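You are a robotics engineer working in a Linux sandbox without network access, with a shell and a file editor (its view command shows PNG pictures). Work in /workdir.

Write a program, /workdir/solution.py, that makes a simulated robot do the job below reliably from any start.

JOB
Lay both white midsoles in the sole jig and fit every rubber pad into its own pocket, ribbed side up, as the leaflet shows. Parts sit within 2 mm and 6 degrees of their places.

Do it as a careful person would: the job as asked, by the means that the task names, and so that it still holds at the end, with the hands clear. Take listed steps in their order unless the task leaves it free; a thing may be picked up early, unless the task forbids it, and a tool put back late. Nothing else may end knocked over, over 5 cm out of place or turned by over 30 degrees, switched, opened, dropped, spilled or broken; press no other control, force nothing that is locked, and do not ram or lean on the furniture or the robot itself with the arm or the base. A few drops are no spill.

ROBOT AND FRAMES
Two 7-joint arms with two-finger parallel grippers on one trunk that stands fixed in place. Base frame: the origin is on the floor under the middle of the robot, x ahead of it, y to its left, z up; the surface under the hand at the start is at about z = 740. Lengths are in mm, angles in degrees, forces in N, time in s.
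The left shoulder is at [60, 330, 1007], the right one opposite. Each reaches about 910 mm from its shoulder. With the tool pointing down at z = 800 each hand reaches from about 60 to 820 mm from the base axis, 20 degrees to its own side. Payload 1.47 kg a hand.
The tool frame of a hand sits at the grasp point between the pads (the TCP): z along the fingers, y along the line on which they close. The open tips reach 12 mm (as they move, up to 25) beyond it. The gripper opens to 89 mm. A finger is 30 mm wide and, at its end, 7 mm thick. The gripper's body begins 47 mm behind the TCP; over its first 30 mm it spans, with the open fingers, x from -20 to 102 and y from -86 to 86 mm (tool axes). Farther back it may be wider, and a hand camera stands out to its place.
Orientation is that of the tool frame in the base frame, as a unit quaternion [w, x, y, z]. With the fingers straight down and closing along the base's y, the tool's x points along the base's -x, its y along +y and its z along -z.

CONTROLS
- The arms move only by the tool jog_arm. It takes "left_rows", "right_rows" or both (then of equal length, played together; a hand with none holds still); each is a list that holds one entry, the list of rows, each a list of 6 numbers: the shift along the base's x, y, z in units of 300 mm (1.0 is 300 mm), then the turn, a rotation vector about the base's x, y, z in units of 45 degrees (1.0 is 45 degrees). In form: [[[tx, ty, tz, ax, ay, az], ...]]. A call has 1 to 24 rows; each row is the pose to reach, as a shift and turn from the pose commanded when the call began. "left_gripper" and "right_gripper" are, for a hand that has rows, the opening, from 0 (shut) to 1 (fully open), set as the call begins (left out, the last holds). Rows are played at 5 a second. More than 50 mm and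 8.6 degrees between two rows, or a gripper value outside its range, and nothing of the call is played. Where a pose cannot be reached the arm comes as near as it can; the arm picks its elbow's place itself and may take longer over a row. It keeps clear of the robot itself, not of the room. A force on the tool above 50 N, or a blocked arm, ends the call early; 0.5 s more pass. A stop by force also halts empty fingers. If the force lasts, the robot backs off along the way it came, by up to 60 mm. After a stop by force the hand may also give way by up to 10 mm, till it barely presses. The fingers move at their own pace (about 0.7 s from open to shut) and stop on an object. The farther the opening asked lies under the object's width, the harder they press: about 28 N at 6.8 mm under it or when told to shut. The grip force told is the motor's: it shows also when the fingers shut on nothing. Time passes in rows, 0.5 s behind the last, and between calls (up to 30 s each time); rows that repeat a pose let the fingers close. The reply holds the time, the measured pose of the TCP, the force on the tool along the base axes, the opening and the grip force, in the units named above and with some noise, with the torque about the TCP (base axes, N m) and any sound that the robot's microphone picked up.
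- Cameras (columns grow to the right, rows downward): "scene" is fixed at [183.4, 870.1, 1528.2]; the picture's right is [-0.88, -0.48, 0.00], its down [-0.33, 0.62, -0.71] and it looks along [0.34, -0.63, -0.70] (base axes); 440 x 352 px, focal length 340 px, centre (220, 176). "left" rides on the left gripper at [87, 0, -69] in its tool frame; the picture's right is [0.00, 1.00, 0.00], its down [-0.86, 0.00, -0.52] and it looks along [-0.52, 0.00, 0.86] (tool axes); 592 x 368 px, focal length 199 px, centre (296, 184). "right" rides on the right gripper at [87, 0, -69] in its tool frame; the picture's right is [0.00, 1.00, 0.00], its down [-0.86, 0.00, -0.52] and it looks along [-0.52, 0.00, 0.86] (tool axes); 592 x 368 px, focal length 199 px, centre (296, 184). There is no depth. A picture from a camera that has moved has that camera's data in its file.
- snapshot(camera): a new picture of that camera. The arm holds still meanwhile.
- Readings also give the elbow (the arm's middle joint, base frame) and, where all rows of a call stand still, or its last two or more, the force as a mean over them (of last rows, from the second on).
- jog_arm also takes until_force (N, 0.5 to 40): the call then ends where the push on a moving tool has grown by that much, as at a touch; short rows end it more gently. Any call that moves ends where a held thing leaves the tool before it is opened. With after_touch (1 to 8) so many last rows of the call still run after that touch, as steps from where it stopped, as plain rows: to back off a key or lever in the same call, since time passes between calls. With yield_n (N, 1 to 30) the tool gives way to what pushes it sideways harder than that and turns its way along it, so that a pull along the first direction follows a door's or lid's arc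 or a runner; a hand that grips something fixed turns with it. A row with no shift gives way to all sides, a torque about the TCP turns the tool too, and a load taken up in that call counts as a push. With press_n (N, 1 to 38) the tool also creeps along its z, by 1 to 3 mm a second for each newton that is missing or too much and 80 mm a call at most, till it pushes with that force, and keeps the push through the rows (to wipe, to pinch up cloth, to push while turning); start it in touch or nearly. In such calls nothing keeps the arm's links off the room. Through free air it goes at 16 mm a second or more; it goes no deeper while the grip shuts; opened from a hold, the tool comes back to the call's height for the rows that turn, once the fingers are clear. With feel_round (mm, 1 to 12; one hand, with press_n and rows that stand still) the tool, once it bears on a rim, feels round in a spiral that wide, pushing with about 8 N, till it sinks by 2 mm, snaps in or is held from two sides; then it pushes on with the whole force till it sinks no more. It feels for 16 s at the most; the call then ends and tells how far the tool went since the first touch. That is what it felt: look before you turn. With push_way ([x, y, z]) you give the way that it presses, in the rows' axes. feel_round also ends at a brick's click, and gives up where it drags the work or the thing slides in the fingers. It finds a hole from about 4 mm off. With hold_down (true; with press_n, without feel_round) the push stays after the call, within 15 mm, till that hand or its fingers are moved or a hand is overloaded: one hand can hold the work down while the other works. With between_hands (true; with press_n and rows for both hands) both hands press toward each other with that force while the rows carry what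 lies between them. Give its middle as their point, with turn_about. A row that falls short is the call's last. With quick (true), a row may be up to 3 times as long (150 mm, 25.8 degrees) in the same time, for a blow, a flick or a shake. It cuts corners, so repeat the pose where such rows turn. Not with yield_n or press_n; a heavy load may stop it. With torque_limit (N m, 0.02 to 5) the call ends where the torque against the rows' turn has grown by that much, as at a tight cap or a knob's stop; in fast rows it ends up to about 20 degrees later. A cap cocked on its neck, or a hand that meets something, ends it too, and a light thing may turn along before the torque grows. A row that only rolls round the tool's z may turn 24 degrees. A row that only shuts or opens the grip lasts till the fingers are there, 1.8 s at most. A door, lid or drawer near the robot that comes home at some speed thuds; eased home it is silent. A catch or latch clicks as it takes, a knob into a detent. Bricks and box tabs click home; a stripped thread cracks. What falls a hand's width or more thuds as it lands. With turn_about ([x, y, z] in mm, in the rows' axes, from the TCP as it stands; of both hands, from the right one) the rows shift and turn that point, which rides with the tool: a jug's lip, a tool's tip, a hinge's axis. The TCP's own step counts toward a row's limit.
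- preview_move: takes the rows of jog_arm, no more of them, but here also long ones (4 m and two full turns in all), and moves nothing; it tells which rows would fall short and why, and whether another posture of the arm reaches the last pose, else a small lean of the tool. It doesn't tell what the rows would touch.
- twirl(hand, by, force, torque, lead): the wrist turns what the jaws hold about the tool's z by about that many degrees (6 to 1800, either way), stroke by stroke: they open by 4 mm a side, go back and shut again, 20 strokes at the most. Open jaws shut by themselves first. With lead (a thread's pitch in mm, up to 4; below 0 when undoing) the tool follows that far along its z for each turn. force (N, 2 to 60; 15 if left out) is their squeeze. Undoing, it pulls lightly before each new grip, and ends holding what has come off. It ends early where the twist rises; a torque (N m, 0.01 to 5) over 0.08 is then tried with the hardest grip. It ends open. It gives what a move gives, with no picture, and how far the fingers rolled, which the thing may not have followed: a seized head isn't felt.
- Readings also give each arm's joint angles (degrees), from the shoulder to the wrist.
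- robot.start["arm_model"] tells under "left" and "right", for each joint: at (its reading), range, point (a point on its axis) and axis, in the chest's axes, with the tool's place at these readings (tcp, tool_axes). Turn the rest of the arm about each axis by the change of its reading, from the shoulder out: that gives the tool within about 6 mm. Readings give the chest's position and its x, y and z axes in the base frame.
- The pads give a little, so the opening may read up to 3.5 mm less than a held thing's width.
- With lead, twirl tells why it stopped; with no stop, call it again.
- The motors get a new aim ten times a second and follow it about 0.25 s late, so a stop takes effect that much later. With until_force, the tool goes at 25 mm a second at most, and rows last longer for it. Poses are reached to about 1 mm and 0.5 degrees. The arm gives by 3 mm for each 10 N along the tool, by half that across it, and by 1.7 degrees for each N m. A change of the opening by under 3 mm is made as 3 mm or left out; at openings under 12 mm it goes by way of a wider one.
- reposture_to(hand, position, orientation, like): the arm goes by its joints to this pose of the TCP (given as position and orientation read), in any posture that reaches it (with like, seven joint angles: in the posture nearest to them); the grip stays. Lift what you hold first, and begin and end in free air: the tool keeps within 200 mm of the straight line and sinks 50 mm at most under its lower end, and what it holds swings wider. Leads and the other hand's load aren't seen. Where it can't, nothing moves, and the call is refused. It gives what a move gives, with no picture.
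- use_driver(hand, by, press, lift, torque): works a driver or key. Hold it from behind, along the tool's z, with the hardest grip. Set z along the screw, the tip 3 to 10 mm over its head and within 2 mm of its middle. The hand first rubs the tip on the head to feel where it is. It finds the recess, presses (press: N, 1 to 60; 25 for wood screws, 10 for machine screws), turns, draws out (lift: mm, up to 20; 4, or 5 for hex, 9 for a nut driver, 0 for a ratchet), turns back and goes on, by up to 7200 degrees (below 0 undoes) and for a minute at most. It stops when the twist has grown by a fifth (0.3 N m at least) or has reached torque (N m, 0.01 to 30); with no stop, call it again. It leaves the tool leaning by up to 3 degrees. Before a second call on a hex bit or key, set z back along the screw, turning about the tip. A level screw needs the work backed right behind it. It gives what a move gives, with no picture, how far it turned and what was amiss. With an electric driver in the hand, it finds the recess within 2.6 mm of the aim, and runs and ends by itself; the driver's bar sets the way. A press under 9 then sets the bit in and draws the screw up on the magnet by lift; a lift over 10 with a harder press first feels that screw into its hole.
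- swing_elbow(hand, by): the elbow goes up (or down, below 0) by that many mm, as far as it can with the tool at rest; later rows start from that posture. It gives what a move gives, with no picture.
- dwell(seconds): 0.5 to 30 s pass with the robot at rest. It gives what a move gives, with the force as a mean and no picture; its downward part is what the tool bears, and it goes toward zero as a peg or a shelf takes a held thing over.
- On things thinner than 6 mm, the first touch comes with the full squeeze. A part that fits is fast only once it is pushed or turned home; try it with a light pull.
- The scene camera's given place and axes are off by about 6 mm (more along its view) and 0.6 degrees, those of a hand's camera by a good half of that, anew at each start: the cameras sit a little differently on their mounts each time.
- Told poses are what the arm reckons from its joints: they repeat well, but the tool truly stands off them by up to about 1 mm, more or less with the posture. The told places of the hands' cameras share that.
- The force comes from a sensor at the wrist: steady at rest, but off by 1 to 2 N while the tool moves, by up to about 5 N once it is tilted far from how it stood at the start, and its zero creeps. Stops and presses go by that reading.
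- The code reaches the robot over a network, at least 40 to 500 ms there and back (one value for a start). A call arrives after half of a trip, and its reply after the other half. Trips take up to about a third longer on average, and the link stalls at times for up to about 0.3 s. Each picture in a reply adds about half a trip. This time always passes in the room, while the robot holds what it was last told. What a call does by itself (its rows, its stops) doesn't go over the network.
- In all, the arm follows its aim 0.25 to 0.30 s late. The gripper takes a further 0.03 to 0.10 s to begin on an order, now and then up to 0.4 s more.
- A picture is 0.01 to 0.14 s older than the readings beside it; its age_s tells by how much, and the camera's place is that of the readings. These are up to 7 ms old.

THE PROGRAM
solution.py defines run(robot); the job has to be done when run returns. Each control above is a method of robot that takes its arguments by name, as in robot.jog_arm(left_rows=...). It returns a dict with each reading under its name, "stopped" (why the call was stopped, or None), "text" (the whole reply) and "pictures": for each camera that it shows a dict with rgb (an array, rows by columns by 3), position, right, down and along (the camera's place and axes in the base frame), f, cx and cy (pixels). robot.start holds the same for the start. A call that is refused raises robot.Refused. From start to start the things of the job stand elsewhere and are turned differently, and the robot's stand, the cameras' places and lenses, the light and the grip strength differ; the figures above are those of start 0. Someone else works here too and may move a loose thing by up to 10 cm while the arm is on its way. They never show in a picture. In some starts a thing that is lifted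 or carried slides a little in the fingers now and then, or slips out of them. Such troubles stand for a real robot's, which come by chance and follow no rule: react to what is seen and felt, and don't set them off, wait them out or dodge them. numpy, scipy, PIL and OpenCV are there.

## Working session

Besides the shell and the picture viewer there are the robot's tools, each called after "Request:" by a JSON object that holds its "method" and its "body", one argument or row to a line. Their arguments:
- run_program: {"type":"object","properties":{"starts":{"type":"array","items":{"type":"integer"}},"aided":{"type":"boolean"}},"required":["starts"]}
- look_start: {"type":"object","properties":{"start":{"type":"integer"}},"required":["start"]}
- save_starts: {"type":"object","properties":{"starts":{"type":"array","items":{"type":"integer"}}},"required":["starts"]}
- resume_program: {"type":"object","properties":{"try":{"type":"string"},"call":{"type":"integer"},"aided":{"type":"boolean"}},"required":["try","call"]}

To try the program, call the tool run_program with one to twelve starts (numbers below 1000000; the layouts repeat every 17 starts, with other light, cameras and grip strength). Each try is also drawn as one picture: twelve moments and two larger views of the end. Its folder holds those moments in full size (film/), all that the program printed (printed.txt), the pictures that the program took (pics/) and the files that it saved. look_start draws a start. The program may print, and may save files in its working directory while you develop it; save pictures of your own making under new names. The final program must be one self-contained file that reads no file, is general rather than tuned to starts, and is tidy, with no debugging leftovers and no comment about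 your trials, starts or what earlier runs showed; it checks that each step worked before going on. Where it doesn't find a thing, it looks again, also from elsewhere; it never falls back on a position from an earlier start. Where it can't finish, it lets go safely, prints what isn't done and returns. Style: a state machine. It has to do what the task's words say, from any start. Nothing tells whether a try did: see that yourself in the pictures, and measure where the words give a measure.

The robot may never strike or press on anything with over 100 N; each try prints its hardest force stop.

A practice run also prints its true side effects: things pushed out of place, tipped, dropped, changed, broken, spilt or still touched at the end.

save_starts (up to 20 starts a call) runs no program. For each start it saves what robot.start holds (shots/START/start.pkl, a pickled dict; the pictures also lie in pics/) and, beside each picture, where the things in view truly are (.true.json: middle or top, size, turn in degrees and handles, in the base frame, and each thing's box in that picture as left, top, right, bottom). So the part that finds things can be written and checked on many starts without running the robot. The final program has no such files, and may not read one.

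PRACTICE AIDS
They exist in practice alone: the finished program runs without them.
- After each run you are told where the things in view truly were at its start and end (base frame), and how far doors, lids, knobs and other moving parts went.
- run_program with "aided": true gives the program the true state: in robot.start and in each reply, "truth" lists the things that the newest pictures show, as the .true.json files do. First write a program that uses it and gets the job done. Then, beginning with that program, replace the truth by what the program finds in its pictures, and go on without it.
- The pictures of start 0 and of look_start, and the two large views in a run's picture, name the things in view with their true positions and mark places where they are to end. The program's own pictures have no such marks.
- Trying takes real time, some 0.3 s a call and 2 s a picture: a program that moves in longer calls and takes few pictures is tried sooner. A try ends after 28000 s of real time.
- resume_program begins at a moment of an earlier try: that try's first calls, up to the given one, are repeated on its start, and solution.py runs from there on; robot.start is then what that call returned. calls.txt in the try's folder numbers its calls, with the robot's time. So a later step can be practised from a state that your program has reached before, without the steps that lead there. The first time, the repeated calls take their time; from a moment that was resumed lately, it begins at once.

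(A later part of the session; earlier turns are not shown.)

```bash
cd /workdir && ls -la && cat lib0.py && cat dev.py && cat tab.py
```

```text
total 35960
drwxr-xr-x  6 agent agent     4096 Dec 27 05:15 .
drwxr-xr-x 22 root  root      4096 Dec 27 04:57 ..
-rw-r--r--  1 agent agent     1704 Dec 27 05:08 avg.py
-rw-r--r--  1 agent agent     3416 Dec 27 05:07 ba1.py
-rw-r--r--  1 agent agent     1965 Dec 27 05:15 colstat.py
-rw-r--r--  1 agent agent     1530 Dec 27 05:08 dev.py
-rw-r--r--  1 agent agent     2451 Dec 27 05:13 geo.py
-rw-r--r--  1 agent agent     4270 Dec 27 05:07 jig_outline.pkl
-rw-r--r--  1 agent agent     1662 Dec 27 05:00 lib0.py
-rw-r--r--  1 agent agent  1032284 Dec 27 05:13 m1.png
-rw-r--r--  1 agent agent  1870936 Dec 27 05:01 m2.png
-rw-r--r--  1 agent agent 18911685 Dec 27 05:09 pad_avg.pkl
drwxr-xr-x  2 agent agent     4096 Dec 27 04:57 pics
-rw-r--r--  1 agent agent  5692628 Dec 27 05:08 pins.npy
-rw-r--r--  1 agent agent     4828 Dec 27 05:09 pockets.pkl
-rw-r--r--  1 agent agent     3748 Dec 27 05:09 polys.py
drwxr-xr-x  7 agent agent     4096 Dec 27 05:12 runs
drwxr-xr-x 19 agent agent     4096 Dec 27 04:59 shots
-rw-r--r--  1 agent agent  6900128 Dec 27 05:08 sole_avg.npy
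-rw-r--r--  1 agent agent     3231 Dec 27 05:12 solution.py
drwxr-xr-x  3 agent agent     4096 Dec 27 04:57 start0
-rw-r--r--  1 agent agent      478 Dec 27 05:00 tab.py
-rw-r--r--  1 agent agent   266632 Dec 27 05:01 v0.png
-rw-r--r--  1 agent agent   272124 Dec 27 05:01 v1.png
-rw-r--r--  1 agent agent   273363 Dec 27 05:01 v2.png
-rw-r--r--  1 agent agent   265640 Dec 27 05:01 v3.png
-rw-r--r--  1 agent agent   254841 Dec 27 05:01 v4.png
-rw-r--r--  1 agent agent   244364 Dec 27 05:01 v5.png
-rw-r--r--  1 agent agent   252282 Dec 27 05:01 v6.png
-rw-r--r--  1 agent agent   240466 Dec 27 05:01 v7.png
-rw-r--r--  1 agent agent   239597 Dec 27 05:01 v8.png
import numpy as np, pickle, time
from scipy.spatial.transform import Rotation as Rot

def qrot(q):
    return Rot.from_quat([q[1], q[2], q[3], q[0]])
DOWN = Rot.from_quat([0, 1, 0, 0])
def tool(yaw=0, pitch=0):
    """yaw about base z; pitch>0 swings the fingertips toward the heading"""
    return Rot.from_euler('z', yaw, degrees=True) * Rot.from_euler('y', -pitch, degrees=True) * DOWN

class Bot:
    def __init__(s, robot):
        s.r = robot; s.last = robot.start; s.log = []
    def pose(s, h):
        return np.array(s.last[h + '_position'], float), qrot(s.last[h + '_orientation'])
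    def rows(s, h, p, R, step=45, turn=8):
        p0, R0 = s.pose(h)
        d = np.array(p, float) - p0
        rv = (R * R0.inv()).as_rotvec(degrees=True)
        n = int(max(1, np.ceil(np.linalg.norm(d) / step), np.ceil(np.linalg.norm(rv) / turn)))
        return [list(map(float, np.r_[d * k / n / 300, rv * k / n / 45])) for k in range(1, n + 1)]
    def move(s, h, p, R, grip=None, step=45, **kw):
        while True:
            rows = s.rows(h, p, R, step)
            a = {h + '_rows': [rows[:24]]}
            if grip is not None: a[h + '_gripper'] = float(grip)
            s.last = s.r.jog_arm(**a, **kw)
            if len(rows) <= 24 or s.last['stopped']: return s.last
    def snap(s, h, tag=''):
        r = s.r.snapshot(camera=h)
        pic = r['pictures'][h]
        s.log.append(dict(tag=tag, hand=h, pic=pic, pose=(s.last[h+'_position'], s.last[h+'_orientation']) if h!='scene' else None, truth=r.get('truth'), width=s.last.get(h+'_gripper_width')))
        return pic
    def save(s, name='log.pkl'):
        pickle.dump(s.log, open(name, 'wb'))
import numpy as np, cv2, pickle
from PIL import Image
def cam(pic):
    return np.array(pic['position'],float), np.array([pic['right'],pic['down'],pic['along']],float)
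def proj(pic,P):
    c,A=cam(pic); q=(np.asarray(P,float)-c)@A.T
    return np.stack([pic['cx']+pic['f']*q[...,0]/q[...,2],pic['cy']+pic['f']*q[...,1]/q[...,2]],-1)
def ortho(pic,c,yaw,z,w,h,res,off=-0.5):
    """u to the right = local x, up = local y"""
    u=(np.arange(int(w/res))+.5)*res-w/2; v=h/2-(np.arange(int(h/res))+.5)*res
    U,V=np.meshgrid(u,v); a=np.radians(yaw)
    P=np.stack([c[0]+U*np.cos(a)-V*np.sin(a),c[1]+U*np.sin(a)+V*np.cos(a),0*U+z],-1)
    px=(proj(pic,P)+off).astype(np.float32)
    return cv2.remap(pic['rgb'],px[...,0],px[...,1],cv2.INTER_CUBIC)
def grid(ims,n):
    h=max(i.shape[0] for i in ims); w=max(i.shape[1] for i in ims)
    W=np.zeros((h*((len(ims)+n-1)//n),w*n,3),np.uint8)
    for k,i in enumerate(ims): W[(k//n)*h:(k//n)*h+i.shape[0],(k%n)*w:(k%n)*w+i.shape[1]]=i
    return W
def save(im,name='m1.png'): Image.fromarray(im).save(name)
from scipy.spatial.transform import Rotation as Rot
def corrected(pic,d):
    c,A=cam(pic); p=dict(pic); A2=Rot.from_rotvec(np.radians(d[3:])).as_matrix()@A
    p['position']=c+d[:3]@A; p['right'],p['down'],p['along']=A2
    return p
def load15():
    L=pickle.load(open('runs/005_start15/log.pkl','rb'));T=pickle.load(open('runs/005_start15/T.pkl','rb'))
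    Q,D,K=pickle.load(open('jig_outline.pkl','rb'))
    for l in L: l['pic']=corrected(l['pic'],D[l['hand']])
    return L,T,Q
import json,sys
for s in range(17):
    seen={}
    for c in ['scene','left','right']:
        for t in json.load(open(f'shots/{s}/pics/000_{c}.true.json'))['things']:
            seen[(t['name'],tuple(t['centre']))]=t
    print('start',s,len(seen))
    for k in sorted(seen):
        t=seen[k]; print('   ',t['name'],t['centre'],t['size'],t['yaw'],t['tilt'],t['foot_top_z'], {a:b for a,b in t.items() if a not in('name','centre','size','yaw','tilt','foot_top_z','box')} or '')
```

```bash
cd /workdir && python tab.py && cat ba1.py
```

```text
start 0 15
    arch plate [451.0, 467.0, 745.0] [31.0, 44.0, 10.0] -98.0 0 [740.0, 750.0] 
    arch plate [457.0, -59.0, 745.0] [31.0, 44.0, 10.0] -91.0 0 [740.0, 750.0] 
    flex pad [322.0, 522.0, 745.0] [68.0, 32.0, 10.0] 160.0 0 [740.0, 750.0] 
    flex pad [681.0, -231.0, 745.0] [68.0, 32.0, 10.0] 11.0 0 [740.0, 750.0] 
    heel pad [706.0, -142.0, 745.0] [43.0, 46.0, 10.0] -112.0 0 [740.0, 750.0] 
    heel pad [743.0, 335.0, 745.0] [43.0, 46.0, 10.0] 177.0 0 [740.0, 750.0] 
    inner ball pad [750.0, 405.0, 745.0] [33.0, 35.0, 10.0] 122.0 0 [740.0, 750.0] 
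    inner ball pad [855.0, -191.0, 745.0] [33.0, 35.0, 10.0] -113.0 0 [740.0, 750.0] 
    midsole [596.0, 399.0, 749.0] [80.0, 210.0, 18.0] -91.0 0 [740.0, 758.0] 
    midsole [615.0, -32.0, 749.0] [80.0, 210.0, 18.0] -97.0 0 [740.0, 758.0] 
    outer ball pad [522.0, 590.0, 745.0] [31.0, 34.0, 10.0] 97.0 0 [740.0, 750.0] 
    outer ball pad [778.0, -110.0, 745.0] [31.0, 34.0, 10.0] 101.0 0 [740.0, 750.0] 
    sole jig [590.0, 160.0, 753.0] [230.0, 250.0, 26.0] -90.0 0 [740.0, 766.0] 
    toe pad [485.0, -160.0, 745.0] [55.0, 31.0, 10.0] 137.0 0 [740.0, 750.0] 
    toe pad [536.0, 523.0, 745.0] [55.0, 31.0, 10.0] -37.0 0 [740.0, 750.0] 
start 1 15
    arch plate [550.0, -283.0, 745.0] [31.0, 44.0, 10.0] -58.0 0 [740.0, 750.0] 
    arch plate [702.0, 308.0, 745.0] [31.0, 44.0, 10.0] 170.0 0 [740.0, 750.0] 
    flex pad [704.0, -361.0, 745.0] [68.0, 32.0, 10.0] 23.0 0 [740.0, 750.0] 
    flex pad [768.0, 319.0, 745.0] [68.0, 32.0, 10.0] -79.0 0 [740.0, 750.0] 
    heel pad [715.0, 206.0, 745.0] [43.0, 46.0, 10.0] -13.0 0 [740.0, 750.0] 
    heel pad [765.0, -276.0, 745.0] [43.0, 46.0, 10.0] 96.0 0 [740.0, 750.0] 
    inner ball pad [442.0, 354.0, 745.0] [33.0, 35.0, 10.0] -91.0 0 [740.0, 750.0] 
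    inner ball pad [619.0, -333.0, 745.0] [33.0, 35.0, 10.0] -120.0 0 [740.0, 750.0] 
    midsole [562.0, 200.0, 749.0] [80.0, 210.0, 18.0] -79.0 0 [740.0, 758.0] 
    midsole [611.0, -176.0, 749.0] [80.0, 210.0, 18.0] -95.0 0 [740.0, 758.0] 
    outer ball pad [597.0, 344.0, 745.0] [31.0, 34.0, 10.0] 62.0 0 [740.0, 750.0] 
    outer ball pad [755.0, -11.0, 745.0] [31.0, 34.0, 10.0] 160.0 0 [740.0, 750.0] 
    sole jig [590.0, 10.0, 753.0] [230.0, 250.0, 26.0] -90.0 0 [740.0, 766.0] 
    toe pad [363.0, 187.0, 745.0] [55.0, 31.0, 10.0] 69.0 0 [740.0, 750.0] 
    toe pad [889.0, -348.0, 745.0] [55.0, 31.0, 10.0] 83.0 0 [740.0, 750.0] 
start 2 16
    arch plate [522.0, 514.0, 745.0] [31.0, 44.0, 10.0] -96.0 0 [740.0, 750.0] 
    arch plate [635.0, -132.0, 745.0] [31.0, 44.0, 10.0] -57.0 0 [740.0, 750.0] 
    flex pad [327.0, 282.0, 745.0] [68.0, 32.0, 10.0] 147.0 0 [740.0, 750.0] 
    flex pad [563.0, -281.0, 745.0] [68.0, 32.0, 10.0] -7.0 0 [740.0, 750.0] 
    heel pad [409.0, -247.0, 745.0] [43.0, 46.0, 10.0] -34.0 0 [740.0, 750.0] 
    heel pad [636.0, 399.0, 745.0] [43.0, 46.0, 10.0] 22.0 0 [740.0, 750.0] 
    inner ball pad [380.0, 127.0, 745.0] [33.0, 35.0, 10.0] 28.0 0 [740.0, 750.0] 
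    inner ball pad [750.0, 424.0, 745.0] [33.0, 35.0, 10.0] 42.0 0 [740.0, 750.0] 
    leaflet [885.0, 123.0, 873.0] [420.0, 193.0, 265.0] -89.0 0 [740.0, 1005.0] 
    midsole [478.0, -93.0, 749.0] [80.0, 210.0, 18.0] -89.0 0 [740.0, 758.0] 
    midsole [590.0, 302.0, 749.0] [80.0, 210.0, 18.0] -93.0 0 [740.0, 758.0] 
    outer ball pad [743.0, 338.0, 745.0] [31.0, 34.0, 10.0] -128.0 0 [740.0, 750.0] 
    outer ball pad [757.0, -161.0, 745.0] [31.0, 34.0, 10.0] 38.0 0 [740.0, 750.0] 
    sole jig [590.0, 110.0, 753.0] [230.0, 250.0, 26.0] -90.0 0 [740.0, 766.0] 
    toe pad [600.0, 543.0, 745.0] [55.0, 31.0, 10.0] 37.0 0 [740.0, 750.0] 
    toe pad [893.0, -174.0, 745.0] [55.0, 31.0, 10.0] -143.0 0 [740.0, 750.0] 
start 3 15
    arch plate [489.0, 475.0, 745.0] [31.0, 44.0, 10.0] 17.0 0 [740.0, 750.0] 
    arch plate [494.0, -136.0, 745.0] [31.0, 44.0, 10.0] -95.0 0 [740.0, 750.0] 
    flex pad [710.0, -132.0, 745.0] [68.0, 32.0, 10.0] 2.0 0 [740.0, 750.0] 
    flex pad [785.0, 516.0, 745.0] [68.0, 32.0, 10.0] 152.0 0 [740.0, 750.0] 
    heel pad [595.0, 474.0, 745.0] [43.0, 46.0, 10.0] 156.0 0 [740.0, 750.0] 
    heel pad [713.0, -208.0, 745.0] [43.0, 46.0, 10.0] -59.0 0 [740.0, 750.0] 
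    inner ball pad [448.0, 589.0, 745.0] [33.0, 35.0, 10.0] -67.0 0 [740.0, 750.0] 
    inner ball pad [812.0, -92.0, 745.0] [33.0, 35.0, 10.0] 128.0 0 [740.0, 750.0] 
    midsole [497.0, -30.0, 749.0] [80.0, 210.0, 18.0] -86.0 0 [740.0, 758.0] 
    midsole [608.0, 340.0, 749.0] [80.0, 210.0, 18.0] -94.0 0 [740.0, 758.0] 
    outer ball pad [355.0, 389.0, 745.0] [31.0, 34.0, 10.0] 25.0 0 [740.0, 750.0] 
    outer ball pad [425.0, -147.0, 745.0] [31.0, 34.0, 10.0] 134.0 0 [740.0, 750.0] 
    sole jig [590.0, 160.0, 753.0] [230.0, 250.0, 26.0] -90.0 0 [740.0, 766.0] 
    toe pad [608.0, -170.0, 745.0] [55.0, 31.0, 10.0] -93.0 0 [740.0, 750.0] 
    toe pad [613.0, 601.0, 745.0] [55.0, 31.0, 10.0] 69.0 0 [740.0, 750.0] 
start 4 16
    arch plate [424.0, -281.0, 745.0] [31.0, 44.0, 10.0] -92.0 0 [740.0, 750.0] 
    arch plate [679.0, 314.0, 745.0] [31.0, 44.0, 10.0] -136.0 0 [740.0, 750.0] 
    flex pad [406.0, 314.0, 745.0] [68.0, 32.0, 10.0] -173.0 0 [740.0, 750.0] 
    flex pad [634.0, -396.0, 745.0] [68.0, 32.0, 10.0] -2.0 0 [740.0, 750.0] 
    heel lift [500.0, 478.0, 743.0] [53.0, 56.0, 7.0] -88.0 0 [740.0, 747.0] 
    heel pad [770.0, -425.0, 745.0] [43.0, 46.0, 10.0] 113.0 0 [740.0, 750.0] 
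    heel pad [822.0, 382.0, 745.0] [43.0, 46.0, 10.0] 14.0 0 [740.0, 750.0] 
    inner ball pad [584.0, -337.0, 745.0] [33.0, 35.0, 10.0] 23.0 0 [740.0, 750.0] 
    inner ball pad [793.0, 248.0, 745.0] [33.0, 35.0, 10.0] -32.0 0 [740.0, 750.0] 
    midsole [590.0, -224.0, 749.0] [80.0, 210.0, 18.0] -94.0 0 [740.0, 758.0] 
    midsole [594.0, 197.0, 749.0] [80.0, 210.0, 18.0] -99.0 0 [740.0, 758.0] 
    outer ball pad [343.0, -134.0, 745.0] [31.0, 34.0, 10.0] -150.0 0 [740.0, 750.0] 
    outer ball pad [379.0, 161.0, 745.0] [31.0, 34.0, 10.0] 44.0 0 [740.0, 750.0] 
    sole jig [590.0, -40.0, 753.0] [230.0, 250.0, 26.0] -90.0 0 [740.0, 766.0] 
    toe pad [466.0, -385.0, 745.0] [55.0, 31.0, 10.0] 139.0 0 [740.0, 750.0] 
    toe pad [599.0, 372.0, 745.0] [55.0, 31.0, 10.0] 131.0 0 [740.0, 750.0] 
start 5 15
    arch plate [513.0, -364.0, 745.0] [31.0, 44.0, 10.0] -83.0 0 [740.0, 750.0] 
    arch plate [767.0, 377.0, 745.0] [31.0, 44.0, 10.0] -23.0 0 [740.0, 750.0] 
    flex pad [413.0, 417.0, 745.0] [68.0, 32.0, 10.0] -155.0 0 [740.0, 750.0] 
    flex pad [671.0, -429.0, 745.0] [68.0, 32.0, 10.0] 7.0 0 [740.0, 750.0] 
    heel pad [654.0, 263.0, 745.0] [43.0, 46.0, 10.0] -177.0 0 [740.0, 750.0] 
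    heel pad [873.0, -390.0, 745.0] [43.0, 46.0, 10.0] -79.0 0 [740.0, 750.0] 
    inner ball pad [410.0, -355.0, 745.0] [33.0, 35.0, 10.0] -144.0 0 [740.0, 750.0] 
    inner ball pad [676.0, 155.0, 745.0] [33.0, 35.0, 10.0] 133.0 0 [740.0, 750.0] 
    midsole [528.0, 178.0, 749.0] [80.0, 210.0, 18.0] -92.0 0 [740.0, 758.0] 
    midsole [549.0, -226.0, 749.0] [80.0, 210.0, 18.0] -95.0 0 [740.0, 758.0] 
    outer ball pad [685.0, 385.0, 745.0] [31.0, 34.0, 10.0] 69.0 0 [740.0, 750.0] 
    outer ball pad [819.0, -301.0, 745.0] [31.0, 34.0, 10.0] 123.0 0 [740.0, 750.0] 
    sole jig [590.0, -40.0, 753.0] [230.0, 250.0, 26.0] -90.0 0 [740.0, 766.0] 
    toe pad [421.0, 334.0, 745.0] [55.0, 31.0, 10.0] 19.0 0 [740.0, 750.0] 
    toe pad [605.0, -326.0, 745.0] [55.0, 31.0, 10.0] -55.0 0 [740.0, 750.0] 
start 6 15
    arch plate [441.0, -114.0, 745.0] [31.0, 44.0, 10.0] -95.0 0 [740.0, 750.0] 
    arch plate [765.0, 412.0, 745.0] [31.0, 44.0, 10.0] 151.0 0 [740.0, 750.0] 
    flex pad [588.0, -188.0, 745.0] [68.0, 32.0, 10.0] 29.0 0 [740.0, 750.0] 
    flex pad [850.0, 396.0, 745.0] [68.0, 32.0, 10.0] 159.0 0 [740.0, 750.0] 
    heel pad [663.0, 436.0, 745.0] [43.0, 46.0, 10.0] 84.0 0 [740.0, 750.0] 
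    heel pad [796.0, -215.0, 745.0] [43.0, 46.0, 10.0] 32.0 0 [740.0, 750.0] 
    inner ball pad [506.0, 452.0, 745.0] [33.0, 35.0, 10.0] 42.0 0 [740.0, 750.0] 
    inner ball pad [564.0, -261.0, 745.0] [33.0, 35.0, 10.0] -18.0 0 [740.0, 750.0] 
    midsole [324.0, 331.0, 749.0] [80.0, 210.0, 18.0] -9.0 0 [740.0, 758.0] 
    midsole [602.0, -86.0, 749.0] [80.0, 210.0, 18.0] -97.0 0 [740.0, 758.0] 
    outer ball pad [317.0, -93.0, 745.0] [31.0, 34.0, 10.0] -103.0 0 [740.0, 750.0] 
    outer ball pad [663.0, 321.0, 745.0] [31.0, 34.0, 10.0] -79.0 0 [740.0, 750.0] 
    sole jig [627.0, 130.0, 753.0] [230.0, 250.0, 26.0] -174.0 0 [740.0, 766.0] 
    toe pad [432.0, 109.0, 745.0] [55.0, 31.0, 10.0] 64.0 0 [740.0, 750.0] 
    toe pad [678.0, -182.0, 745.0] [55.0, 31.0, 10.0] -34.0 0 [740.0, 750.0] 
start 7 15
    arch plate [540.0, 433.0, 745.0] [31.0, 44.0, 10.0] 6.0 0 [740.0, 750.0] 
    arch plate [574.0, -274.0, 745.0] [31.0, 44.0, 10.0] -107.0 0 [740.0, 750.0] 
    flex pad [393.0, 236.0, 745.0] [68.0, 32.0, 10.0] 19.0 0 [740.0, 750.0] 
    flex pad [673.0, -285.0, 745.0] [68.0, 32.0, 10.0] 21.0 0 [740.0, 750.0] 
    heel pad [481.0, -355.0, 745.0] [43.0, 46.0, 10.0] -30.0 0 [740.0, 750.0] 
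    heel pad [557.0, 308.0, 745.0] [43.0, 46.0, 10.0] 23.0 0 [740.0, 750.0] 
    inner ball pad [644.0, -366.0, 745.0] [33.0, 35.0, 10.0] -82.0 0 [740.0, 750.0] 
    inner ball pad [729.0, 445.0, 745.0] [33.0, 35.0, 10.0] 170.0 0 [740.0, 750.0] 
    midsole [620.0, -185.0, 749.0] [80.0, 210.0, 18.0] -91.0 0 [740.0, 758.0] 
    midsole [636.0, 193.0, 749.0] [80.0, 210.0, 18.0] -94.0 0 [740.0, 758.0] 
    outer ball pad [809.0, -257.0, 745.0] [31.0, 34.0, 10.0] -174.0 0 [740.0, 750.0] 
    outer ball pad [829.0, 296.0, 745.0] [31.0, 34.0, 10.0] 141.0 0 [740.0, 750.0] 
    sole jig [590.0, 10.0, 753.0] [230.0, 250.0, 26.0] -90.0 0 [740.0, 766.0] 
    toe pad [306.0, -129.0, 745.0] [55.0, 31.0, 10.0] 43.0 0 [740.0, 750.0] 
    toe pad [372.0, 66.0, 745.0] [55.0, 31.0, 10.0] 58.0 0 [740.0, 750.0] 
start 8 15
    arch plate [569.0, -252.0, 745.0] [31.0, 44.0, 10.0] -100.0 0 [740.0, 750.0] 
    arch plate [615.0, 458.0, 745.0] [31.0, 44.0, 10.0] 57.0 0 [740.0, 750.0] 
    flex pad [512.0, 466.0, 745.0] [68.0, 32.0, 10.0] 3.0 0 [740.0, 750.0] 
    flex pad [659.0, -199.0, 745.0] [68.0, 32.0, 10.0] 22.0 0 [740.0, 750.0] 
    heel pad [404.0, -242.0, 745.0] [43.0, 46.0, 10.0] -67.0 0 [740.0, 750.0] 
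    heel pad [482.0, 327.0, 745.0] [43.0, 46.0, 10.0] 141.0 0 [740.0, 750.0] 
    inner ball pad [786.0, -211.0, 745.0] [33.0, 35.0, 10.0] -133.0 0 [740.0, 750.0] 
    inner ball pad [831.0, 408.0, 745.0] [33.0, 35.0, 10.0] -22.0 0 [740.0, 750.0] 
    midsole [481.0, -129.0, 749.0] [80.0, 210.0, 18.0] 99.0 0 [740.0, 758.0] 
    midsole [678.0, 253.0, 749.0] [80.0, 210.0, 18.0] -92.0 0 [740.0, 758.0] 
    outer ball pad [650.0, 384.0, 745.0] [31.0, 34.0, 10.0] -93.0 0 [740.0, 750.0] 
    outer ball pad [772.0, -147.0, 745.0] [31.0, 34.0, 10.0] 38.0 0 [740.0, 750.0] 
    sole jig [640.0, 60.0, 753.0] [230.0, 250.0, 26.0] -90.0 0 [740.0, 766.0] 
    toe pad [579.0, 346.0, 745.0] [55.0, 31.0, 10.0] -40.0 0 [740.0, 750.0] 
    toe pad [675.0, -305.0, 745.0] [55.0, 31.0, 10.0] 14.0 0 [740.0, 750.0] 
start 9 15
    arch plate [433.0, -241.0, 745.0] [31.0, 44.0, 10.0] -78.0 0 [740.0, 750.0] 
    arch plate [751.0, 392.0, 745.0] [31.0, 44.0, 10.0] 56.0 0 [740.0, 750.0] 
    flex pad [381.0, 58.0, 745.0] [68.0, 32.0, 10.0] 136.0 0 [740.0, 750.0] 
    flex pad [537.0, -397.0, 745.0] [68.0, 32.0, 10.0] 38.0 0 [740.0, 750.0] 
    heel pad [382.0, -54.0, 745.0] [43.0, 46.0, 10.0] 137.0 0 [740.0, 750.0] 
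    heel pad [920.0, -377.0, 745.0] [43.0, 46.0, 10.0] 115.0 0 [740.0, 750.0] 
    inner ball pad [620.0, -305.0, 745.0] [33.0, 35.0, 10.0] 174.0 0 [740.0, 750.0] 
    inner ball pad [640.0, 267.0, 745.0] [33.0, 35.0, 10.0] -155.0 0 [740.0, 750.0] 
    midsole [500.0, 165.0, 749.0] [80.0, 210.0, 18.0] -89.0 0 [740.0, 758.0] 
    midsole [586.0, -222.0, 749.0] [80.0, 210.0, 18.0] -89.0 0 [740.0, 758.0] 
    outer ball pad [449.0, 308.0, 745.0] [31.0, 34.0, 10.0] 49.0 0 [740.0, 750.0] 
    outer ball pad [801.0, -308.0, 745.0] [31.0, 34.0, 10.0] -163.0 0 [740.0, 750.0] 
    sole jig [590.0, -40.0, 753.0] [230.0, 250.0, 26.0] -90.0 0 [740.0, 766.0] 
    toe pad [407.0, -171.0, 745.0] [55.0, 31.0, 10.0] -64.0 0 [740.0, 750.0] 
    toe pad [522.0, 274.0, 745.0] [55.0, 31.0, 10.0] 104.0 0 [740.0, 750.0] 
start 10 15
    arch plate [470.0, -210.0, 745.0] [31.0, 44.0, 10.0] -73.0 0 [740.0, 750.0] 
    arch plate [798.0, 444.0, 745.0] [31.0, 44.0, 10.0] 53.0 0 [740.0, 750.0] 
    flex pad [550.0, -326.0, 745.0] [68.0, 32.0, 10.0] 0.0 0 [740.0, 750.0] 
    flex pad [778.0, 335.0, 745.0] [68.0, 32.0, 10.0] 94.0 0 [740.0, 750.0] 
    heel pad [602.0, 455.0, 745.0] [43.0, 46.0, 10.0] -129.0 0 [740.0, 750.0] 
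    heel pad [657.0, -227.0, 745.0] [43.0, 46.0, 10.0] 89.0 0 [740.0, 750.0] 
    inner ball pad [693.0, 404.0, 745.0] [33.0, 35.0, 10.0] -129.0 0 [740.0, 750.0] 
    inner ball pad [704.0, -151.0, 745.0] [33.0, 35.0, 10.0] -149.0 0 [740.0, 750.0] 
    midsole [541.0, -128.0, 749.0] [80.0, 210.0, 18.0] -93.0 0 [740.0, 758.0] 
    midsole [617.0, 249.0, 749.0] [80.0, 210.0, 18.0] -100.0 0 [740.0, 758.0] 
    outer ball pad [610.0, 385.0, 745.0] [31.0, 34.0, 10.0] 59.0 0 [740.0, 750.0] 
    outer ball pad [802.0, -205.0, 745.0] [31.0, 34.0, 10.0] -28.0 0 [740.0, 750.0] 
    sole jig [590.0, 60.0, 753.0] [230.0, 250.0, 26.0] -90.0 0 [740.0, 766.0] 
    toe pad [359.0, 426.0, 745.0] [55.0, 31.0, 10.0] 128.0 0 [740.0, 750.0] 
    toe pad [442.0, -317.0, 745.0] [55.0, 31.0, 10.0] 136.0 0 [740.0, 750.0] 
start 11 15
    arch plate [470.0, -331.0, 745.0] [31.0, 44.0, 10.0] -90.0 0 [740.0, 750.0] 
    arch plate [705.0, 132.0, 745.0] [31.0, 44.0, 10.0] -124.0 0 [740.0, 750.0] 
    flex pad [657.0, -422.0, 745.0] [68.0, 32.0, 10.0] 9.0 0 [740.0, 750.0] 
    flex pad [702.0, 223.0, 745.0] [68.0, 32.0, 10.0] -115.0 0 [740.0, 750.0] 
    heel pad [390.0, 42.0, 745.0] [43.0, 46.0, 10.0] 60.0 0 [740.0, 750.0] 
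    heel pad [506.0, -414.0, 745.0] [43.0, 46.0, 10.0] 153.0 0 [740.0, 750.0] 
    inner ball pad [803.0, 237.0, 745.0] [33.0, 35.0, 10.0] 68.0 0 [740.0, 750.0] 
    inner ball pad [901.0, -300.0, 745.0] [33.0, 35.0, 10.0] 122.0 0 [740.0, 750.0] 
    midsole [508.0, -234.0, 749.0] [80.0, 210.0, 18.0] -100.0 0 [740.0, 758.0] 
    midsole [512.0, 182.0, 749.0] [80.0, 210.0, 18.0] -85.0 0 [740.0, 758.0] 
    outer ball pad [408.0, 271.0, 745.0] [31.0, 34.0, 10.0] -10.0 0 [740.0, 750.0] 
    outer ball pad [664.0, -279.0, 745.0] [31.0, 34.0, 10.0] 163.0 0 [740.0, 750.0] 
    sole jig [590.0, -40.0, 753.0] [230.0, 250.0, 26.0] -90.0 0 [740.0, 766.0] 
    toe pad [339.0, -404.0, 745.0] [55.0, 31.0, 10.0] -88.0 0 [740.0, 750.0] 
    toe pad [530.0, 353.0, 745.0] [55.0, 31.0, 10.0] 120.0 0 [740.0, 750.0] 
start 12 16
    arch plate [526.0, -326.0, 745.0] [31.0, 44.0, 10.0] -88.0 0 [740.0, 750.0] 
    arch plate [711.0, 352.0, 745.0] [31.0, 44.0, 10.0] -89.0 0 [740.0, 750.0] 
    flex pad [391.0, 371.0, 745.0] [68.0, 32.0, 10.0] -55.0 0 [740.0, 750.0] 
    flex pad [638.0, -374.0, 745.0] [68.0, 32.0, 10.0] -18.0 0 [740.0, 750.0] 
    heel pad [395.0, 130.0, 745.0] [43.0, 46.0, 10.0] 96.0 0 [740.0, 750.0] 
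    heel pad [728.0, -320.0, 745.0] [43.0, 46.0, 10.0] -109.0 0 [740.0, 750.0] 
    inner ball pad [360.0, -310.0, 745.0] [33.0, 35.0, 10.0] -68.0 0 [740.0, 750.0] 
    inner ball pad [763.0, 281.0, 745.0] [33.0, 35.0, 10.0] -68.0 0 [740.0, 750.0] 
    leaflet [858.0, -6.0, 873.0] [420.0, 193.0, 265.0] -95.0 0 [740.0, 1005.0] 
    midsole [580.0, -173.0, 749.0] [80.0, 210.0, 18.0] -84.0 0 [740.0, 758.0] 
    midsole [604.0, 198.0, 749.0] [80.0, 210.0, 18.0] -82.0 0 [740.0, 758.0] 
    outer ball pad [466.0, 402.0, 745.0] [31.0, 34.0, 10.0] 31.0 0 [740.0, 750.0] 
    outer ball pad [864.0, -382.0, 745.0] [31.0, 34.0, 10.0] -16.0 0 [740.0, 750.0] 
    sole jig [590.0, 10.0, 753.0] [230.0, 250.0, 26.0] -90.0 0 [740.0, 766.0] 
    toe pad [323.0, -185.0, 745.0] [55.0, 31.0, 10.0] 177.0 0 [740.0, 750.0] 
    toe pad [524.0, 309.0, 745.0] [55.0, 31.0, 10.0] -110.0 0 [740.0, 750.0] 
start 13 15
    arch plate [559.0, -268.0, 745.0] [31.0, 44.0, 10.0] -67.0 0 [740.0, 750.0] 
    arch plate [580.0, 338.0, 745.0] [31.0, 44.0, 10.0] 75.0 0 [740.0, 750.0] 
    flex pad [503.0, 353.0, 745.0] [68.0, 32.0, 10.0] 118.0 0 [740.0, 750.0] 
    flex pad [734.0, -290.0, 745.0] [68.0, 32.0, 10.0] 22.0 0 [740.0, 750.0] 
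    heel pad [769.0, 383.0, 745.0] [43.0, 46.0, 10.0] -51.0 0 [740.0, 750.0] 
    heel pad [847.0, -368.0, 745.0] [43.0, 46.0, 10.0] -169.0 0 [740.0, 750.0] 
    inner ball pad [891.0, 371.0, 745.0] [33.0, 35.0, 10.0] -25.0 0 [740.0, 750.0] 
    inner ball pad [903.0, -229.0, 745.0] [33.0, 35.0, 10.0] -131.0 0 [740.0, 750.0] 
    midsole [546.0, 212.0, 749.0] [80.0, 210.0, 18.0] -84.0 0 [740.0, 758.0] 
    midsole [611.0, -184.0, 749.0] [80.0, 210.0, 18.0] -87.0 0 [740.0, 758.0] 
    outer ball pad [437.0, -357.0, 745.0] [31.0, 34.0, 10.0] 147.0 0 [740.0, 750.0] 
    outer ball pad [476.0, 5.0, 745.0] [31.0, 34.0, 10.0] 94.0 0 [740.0, 750.0] 
    sole jig [640.0, 10.0, 753.0] [230.0, 250.0, 26.0] -90.0 0 [740.0, 766.0] 
    toe pad [574.0, -346.0, 745.0] [55.0, 31.0, 10.0] -153.0 0 [740.0, 750.0] 
    toe pad [582.0, 429.0, 745.0] [55.0, 31.0, 10.0] -134.0 0 [740.0, 750.0] 
start 14 15
    arch plate [506.0, -236.0, 745.0] [31.0, 44.0, 10.0] -89.0 0 [740.0, 750.0] 
    arch plate [878.0, 301.0, 745.0] [31.0, 44.0, 10.0] -31.0 0 [740.0, 750.0] 
    flex pad [570.0, -296.0, 745.0] [68.0, 32.0, 10.0] 11.0 0 [740.0, 750.0] 
    flex pad [872.0, 370.0, 745.0] [68.0, 32.0, 10.0] -20.0 0 [740.0, 750.0] 
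    heel pad [461.0, -343.0, 745.0] [43.0, 46.0, 10.0] 93.0 0 [740.0, 750.0] 
    heel pad [571.0, 476.0, 745.0] [43.0, 46.0, 10.0] 179.0 0 [740.0, 750.0] 
    inner ball pad [483.0, 362.0, 745.0] [33.0, 35.0, 10.0] 119.0 0 [740.0, 750.0] 
    inner ball pad [674.0, -223.0, 745.0] [33.0, 35.0, 10.0] -81.0 0 [740.0, 750.0] 
    midsole [599.0, -138.0, 749.0] [80.0, 210.0, 18.0] -93.0 0 [740.0, 758.0] 
    midsole [607.0, 269.0, 749.0] [80.0, 210.0, 18.0] -89.0 0 [740.0, 758.0] 
    outer ball pad [449.0, -160.0, 745.0] [31.0, 34.0, 10.0] -37.0 0 [740.0, 750.0] 
    outer ball pad [582.0, 409.0, 745.0] [31.0, 34.0, 10.0] 29.0 0 [740.0, 750.0] 
    sole jig [590.0, 60.0, 753.0] [230.0, 250.0, 26.0] -90.0 0 [740.0, 766.0] 
    toe pad [321.0, 209.0, 745.0] [55.0, 31.0, 10.0] 101.0 0 [740.0, 750.0] 
    toe pad [329.0, -25.0, 745.0] [55.0, 31.0, 10.0] 131.0 0 [740.0, 750.0] 
start 15 16
    arch plate [342.0, 341.0, 745.0] [31.0, 44.0, 10.0] 69.0 0 [740.0, 750.0] 
    arch plate [503.0, -228.0, 745.0] [31.0, 44.0, 10.0] -75.0 0 [740.0, 750.0] 
    flex pad [540.0, 438.0, 745.0] [68.0, 32.0, 10.0] 91.0 0 [740.0, 750.0] 
    flex pad [649.0, -315.0, 745.0] [68.0, 32.0, 10.0] 14.0 0 [740.0, 750.0] 
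    heel pad [648.0, 354.0, 745.0] [43.0, 46.0, 10.0] 38.0 0 [740.0, 750.0] 
    heel pad [805.0, -278.0, 745.0] [43.0, 46.0, 10.0] -45.0 0 [740.0, 750.0] 
    inner ball pad [599.0, -240.0, 745.0] [33.0, 35.0, 10.0] -62.0 0 [740.0, 750.0] 
    inner ball pad [720.0, 392.0, 745.0] [33.0, 35.0, 10.0] -152.0 0 [740.0, 750.0] 
    leaflet [840.0, 104.0, 873.0] [420.0, 193.0, 265.0] -94.0 0 [740.0, 1005.0] 
    midsole [557.0, 248.0, 749.0] [80.0, 210.0, 18.0] -95.0 0 [740.0, 758.0] 
    midsole [598.0, -136.0, 749.0] [80.0, 210.0, 18.0] -82.0 0 [740.0, 758.0] 
    outer ball pad [459.0, -326.0, 745.0] [31.0, 34.0, 10.0] 24.0 0 [740.0, 750.0] 
    outer ball pad [665.0, 456.0, 745.0] [31.0, 34.0, 10.0] 64.0 0 [740.0, 750.0] 
    sole jig [590.0, 60.0, 753.0] [230.0, 250.0, 26.0] -90.0 0 [740.0, 766.0] 
    toe pad [358.0, -15.0, 745.0] [55.0, 31.0, 10.0] -8.0 0 [740.0, 750.0] 
    toe pad [514.0, 357.0, 745.0] [55.0, 31.0, 10.0] 40.0 0 [740.0, 750.0] 
start 16 15
    arch plate [392.0, -221.0, 745.0] [31.0, 44.0, 10.0] -115.0 0 [740.0, 750.0] 
    arch plate [481.0, 372.0, 745.0] [31.0, 44.0, 10.0] 122.0 0 [740.0, 750.0] 
    flex pad [379.0, 484.0, 745.0] [68.0, 32.0, 10.0] -146.0 0 [740.0, 750.0] 
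    flex pad [500.0, -269.0, 745.0] [68.0, 32.0, 10.0] 41.0 0 [740.0, 750.0] 
    heel pad [387.0, -153.0, 745.0] [43.0, 46.0, 10.0] 69.0 0 [740.0, 750.0] 
    heel pad [588.0, 436.0, 745.0] [43.0, 46.0, 10.0] 133.0 0 [740.0, 750.0] 
    inner ball pad [682.0, -243.0, 745.0] [33.0, 35.0, 10.0] 102.0 0 [740.0, 750.0] 
    inner ball pad [709.0, 389.0, 745.0] [33.0, 35.0, 10.0] 86.0 0 [740.0, 750.0] 
    midsole [580.0, 253.0, 749.0] [80.0, 210.0, 18.0] -92.0 0 [740.0, 758.0] 
    midsole [616.0, -120.0, 749.0] [80.0, 210.0, 18.0] -94.0 0 [740.0, 758.0] 
    outer ball pad [439.0, 268.0, 745.0] [31.0, 34.0, 10.0] 82.0 0 [740.0, 750.0] 
    outer ball pad [756.0, -270.0, 745.0] [31.0, 34.0, 10.0] 23.0 0 [740.0, 750.0] 
    sole jig [590.0, 60.0, 753.0] [230.0, 250.0, 26.0] -90.0 0 [740.0, 766.0] 
    toe pad [810.0, 387.0, 745.0] [55.0, 31.0, 10.0] 11.0 0 [740.0, 750.0] 
    toe pad [843.0, -177.0, 745.0] [55.0, 31.0, 10.0] 172.0 0 [740.0, 750.0] 
from dev import *
from scipy.interpolate import CubicSpline
from scipy.optimize import least_squares
from scipy.ndimage import map_coordinates, gaussian_filter
from scipy.spatial.transform import Rotation as Rot
L=pickle.load(open('runs/005_start15/log.pkl','rb'))
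ls=[l for l in L if l['tag']=='sole jig']
# rough trace of the left outline from panel 3 (0.4 mm/px, centre 1625,350)
px=np.array([(1505,75),(1545,88),(1575,120),(1589,165),(1592,220),(1585,270),(1552,320),(1541,360),(1537,405),(1545,450),(1553,500),(1552,550),(1535,590),(1510,610),(1483,615),(1450,605),(1425,578),(1413,535),(1411,470),(1411,400),(1403,340),(1392,280),(1388,230),(1395,185),(1415,140),(1445,108),(1475,86)],float)
C=np.c_[(px[:,0]-1629)*.4,(346-px[:,1])*.4]
def spline(C,n):
    C=np.vstack([C,C[:1]]); s=np.r_[0,np.cumsum(np.linalg.norm(np.diff(C,axis=0),axis=1))]
    sp=CubicSpline(s,C,bc_type='periodic'); t=np.linspace(0,s[-1],n,endpoint=False)
    d=sp(t,1); d/=np.linalg.norm(d,axis=1)[:,None]
    return sp(t),np.c_[d[:,1],-d[:,0]]
def world(q,z): return np.c_[590+q[:,1],60-q[:,0],np.full(len(q),z)]
def pr(pic,P,d,k=(0,0),e=np.zeros(6)):
    c,A=cam(pic); q=(P-c)@A.T
    q=Rot.from_rotvec(np.radians(d[3:]+e[3:])).apply(q-d[:3]-e[:3])
    u=q[:,:2]/q[:,2:]
    u=u*(1+k[0]+k[1]*(u**2).sum(1))[:,None]
    return u*pic['f']+[pic['cx']-.5,pic['cy']-.5]
N=240
Q,Nn=spline(C,N)
D={'left':np.zeros(6),'right':np.zeros(6)}; K={'left':np.zeros(2),'right':np.zeros(2)}; E=np.zeros((len(ls),6))
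for it,rng in enumerate((8,6,4,2.5,2,2,2)):
    obs=[]
    Q2=np.vstack([Q,Q*[-1,1]]); N2=np.vstack([Nn,Nn*[-1,1]])
    for i,l in enumerate(ls):
        g=gaussian_filter(l['pic']['rgb'][...,0].astype(float),.7); h=l['hand']
        p=pr(l['pic'],world(Q2,752),D[h],K[h],E[i]); t=pr(l['pic'],world(Q2+N2[:,::-1]*[1,-1]*.1,752),D[h],K[h],E[i])-p
        n=t[:,::-1]*[1,-1]; n/=np.linalg.norm(n,axis=1)[:,None]
        s=np.arange(-rng-2,rng+2.01,.1); S=p[:,None]+s[None,:,None]*n[:,None]
        v=map_coordinates(g,[S[...,1],S[...,0]],order=3,mode='nearest')
        r=v[:,20:-20]-np.maximum(v[:,:-40],v[:,40:]); k=r.argmax(1); ok=(r.max(1)>12)&(p[:,0]>5)&(p[:,0]<586)&(p[:,1]>5)&(p[:,1]<330)&(k>0)&(k<r.shape[1]-1)
        obs.append((np.where(ok)[0],(p+s[20:-20][k][:,None]*n)[ok],n[ok]))
    M=60
    B=CubicSpline(np.arange(M+1),np.vstack([np.eye(M),np.eye(M)[:1]]),bc_type='periodic')(np.arange(N)*M/N)
    free_k=it>=3
    def res(x,split=False):
        q=Q+(B@x[16:16+M])[:,None]*Nn; q2=np.vstack([q,q*[-1,1]]); out=[]; e=x[16+M:].reshape(-1,6)
        for i,l in enumerate(ls):
            o=0 if l['hand']=='left' else 6; idx,m,n=obs[i]
            out.append(((pr(l['pic'],world(q2[idx],752),x[o:o+6],x[12+o//3:14+o//3]*.01,e[i])-m)*n).sum(1))
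        if split: return out
        return np.r_[np.concatenate(out),x[12:16]*(.1 if free_k else 100),(e*[3,3,3,10,10,10]).ravel()*(1 if it>2 else 10),x[16:16+M]*(.01 if it>0 else 3)]
    x=np.r_[D['left'],D['right'],K['left']*100,K['right']*100,np.zeros(M),E.ravel()]
    x=least_squares(res,x,loss='soft_l1',f_scale=.4,max_nfev=8).x
    D={'left':x[:6],'right':x[6:12]};K={'left':x[12:14]*.01,'right':x[14:16]*.01};E=x[16+M:].reshape(-1,6)
    print(it,np.round(x[:16],2),np.round([np.median(abs(r)) for r in res(x,True)],2))
    Q,Nn=spline((Q+(B@x[16:16+M])[:,None]*Nn)[::4],N)
print(np.round(E,2))
print(Q.min(0),Q.max(0))
pickle.dump((Q,D,K),open('jig_outline.pkl','wb'))
```

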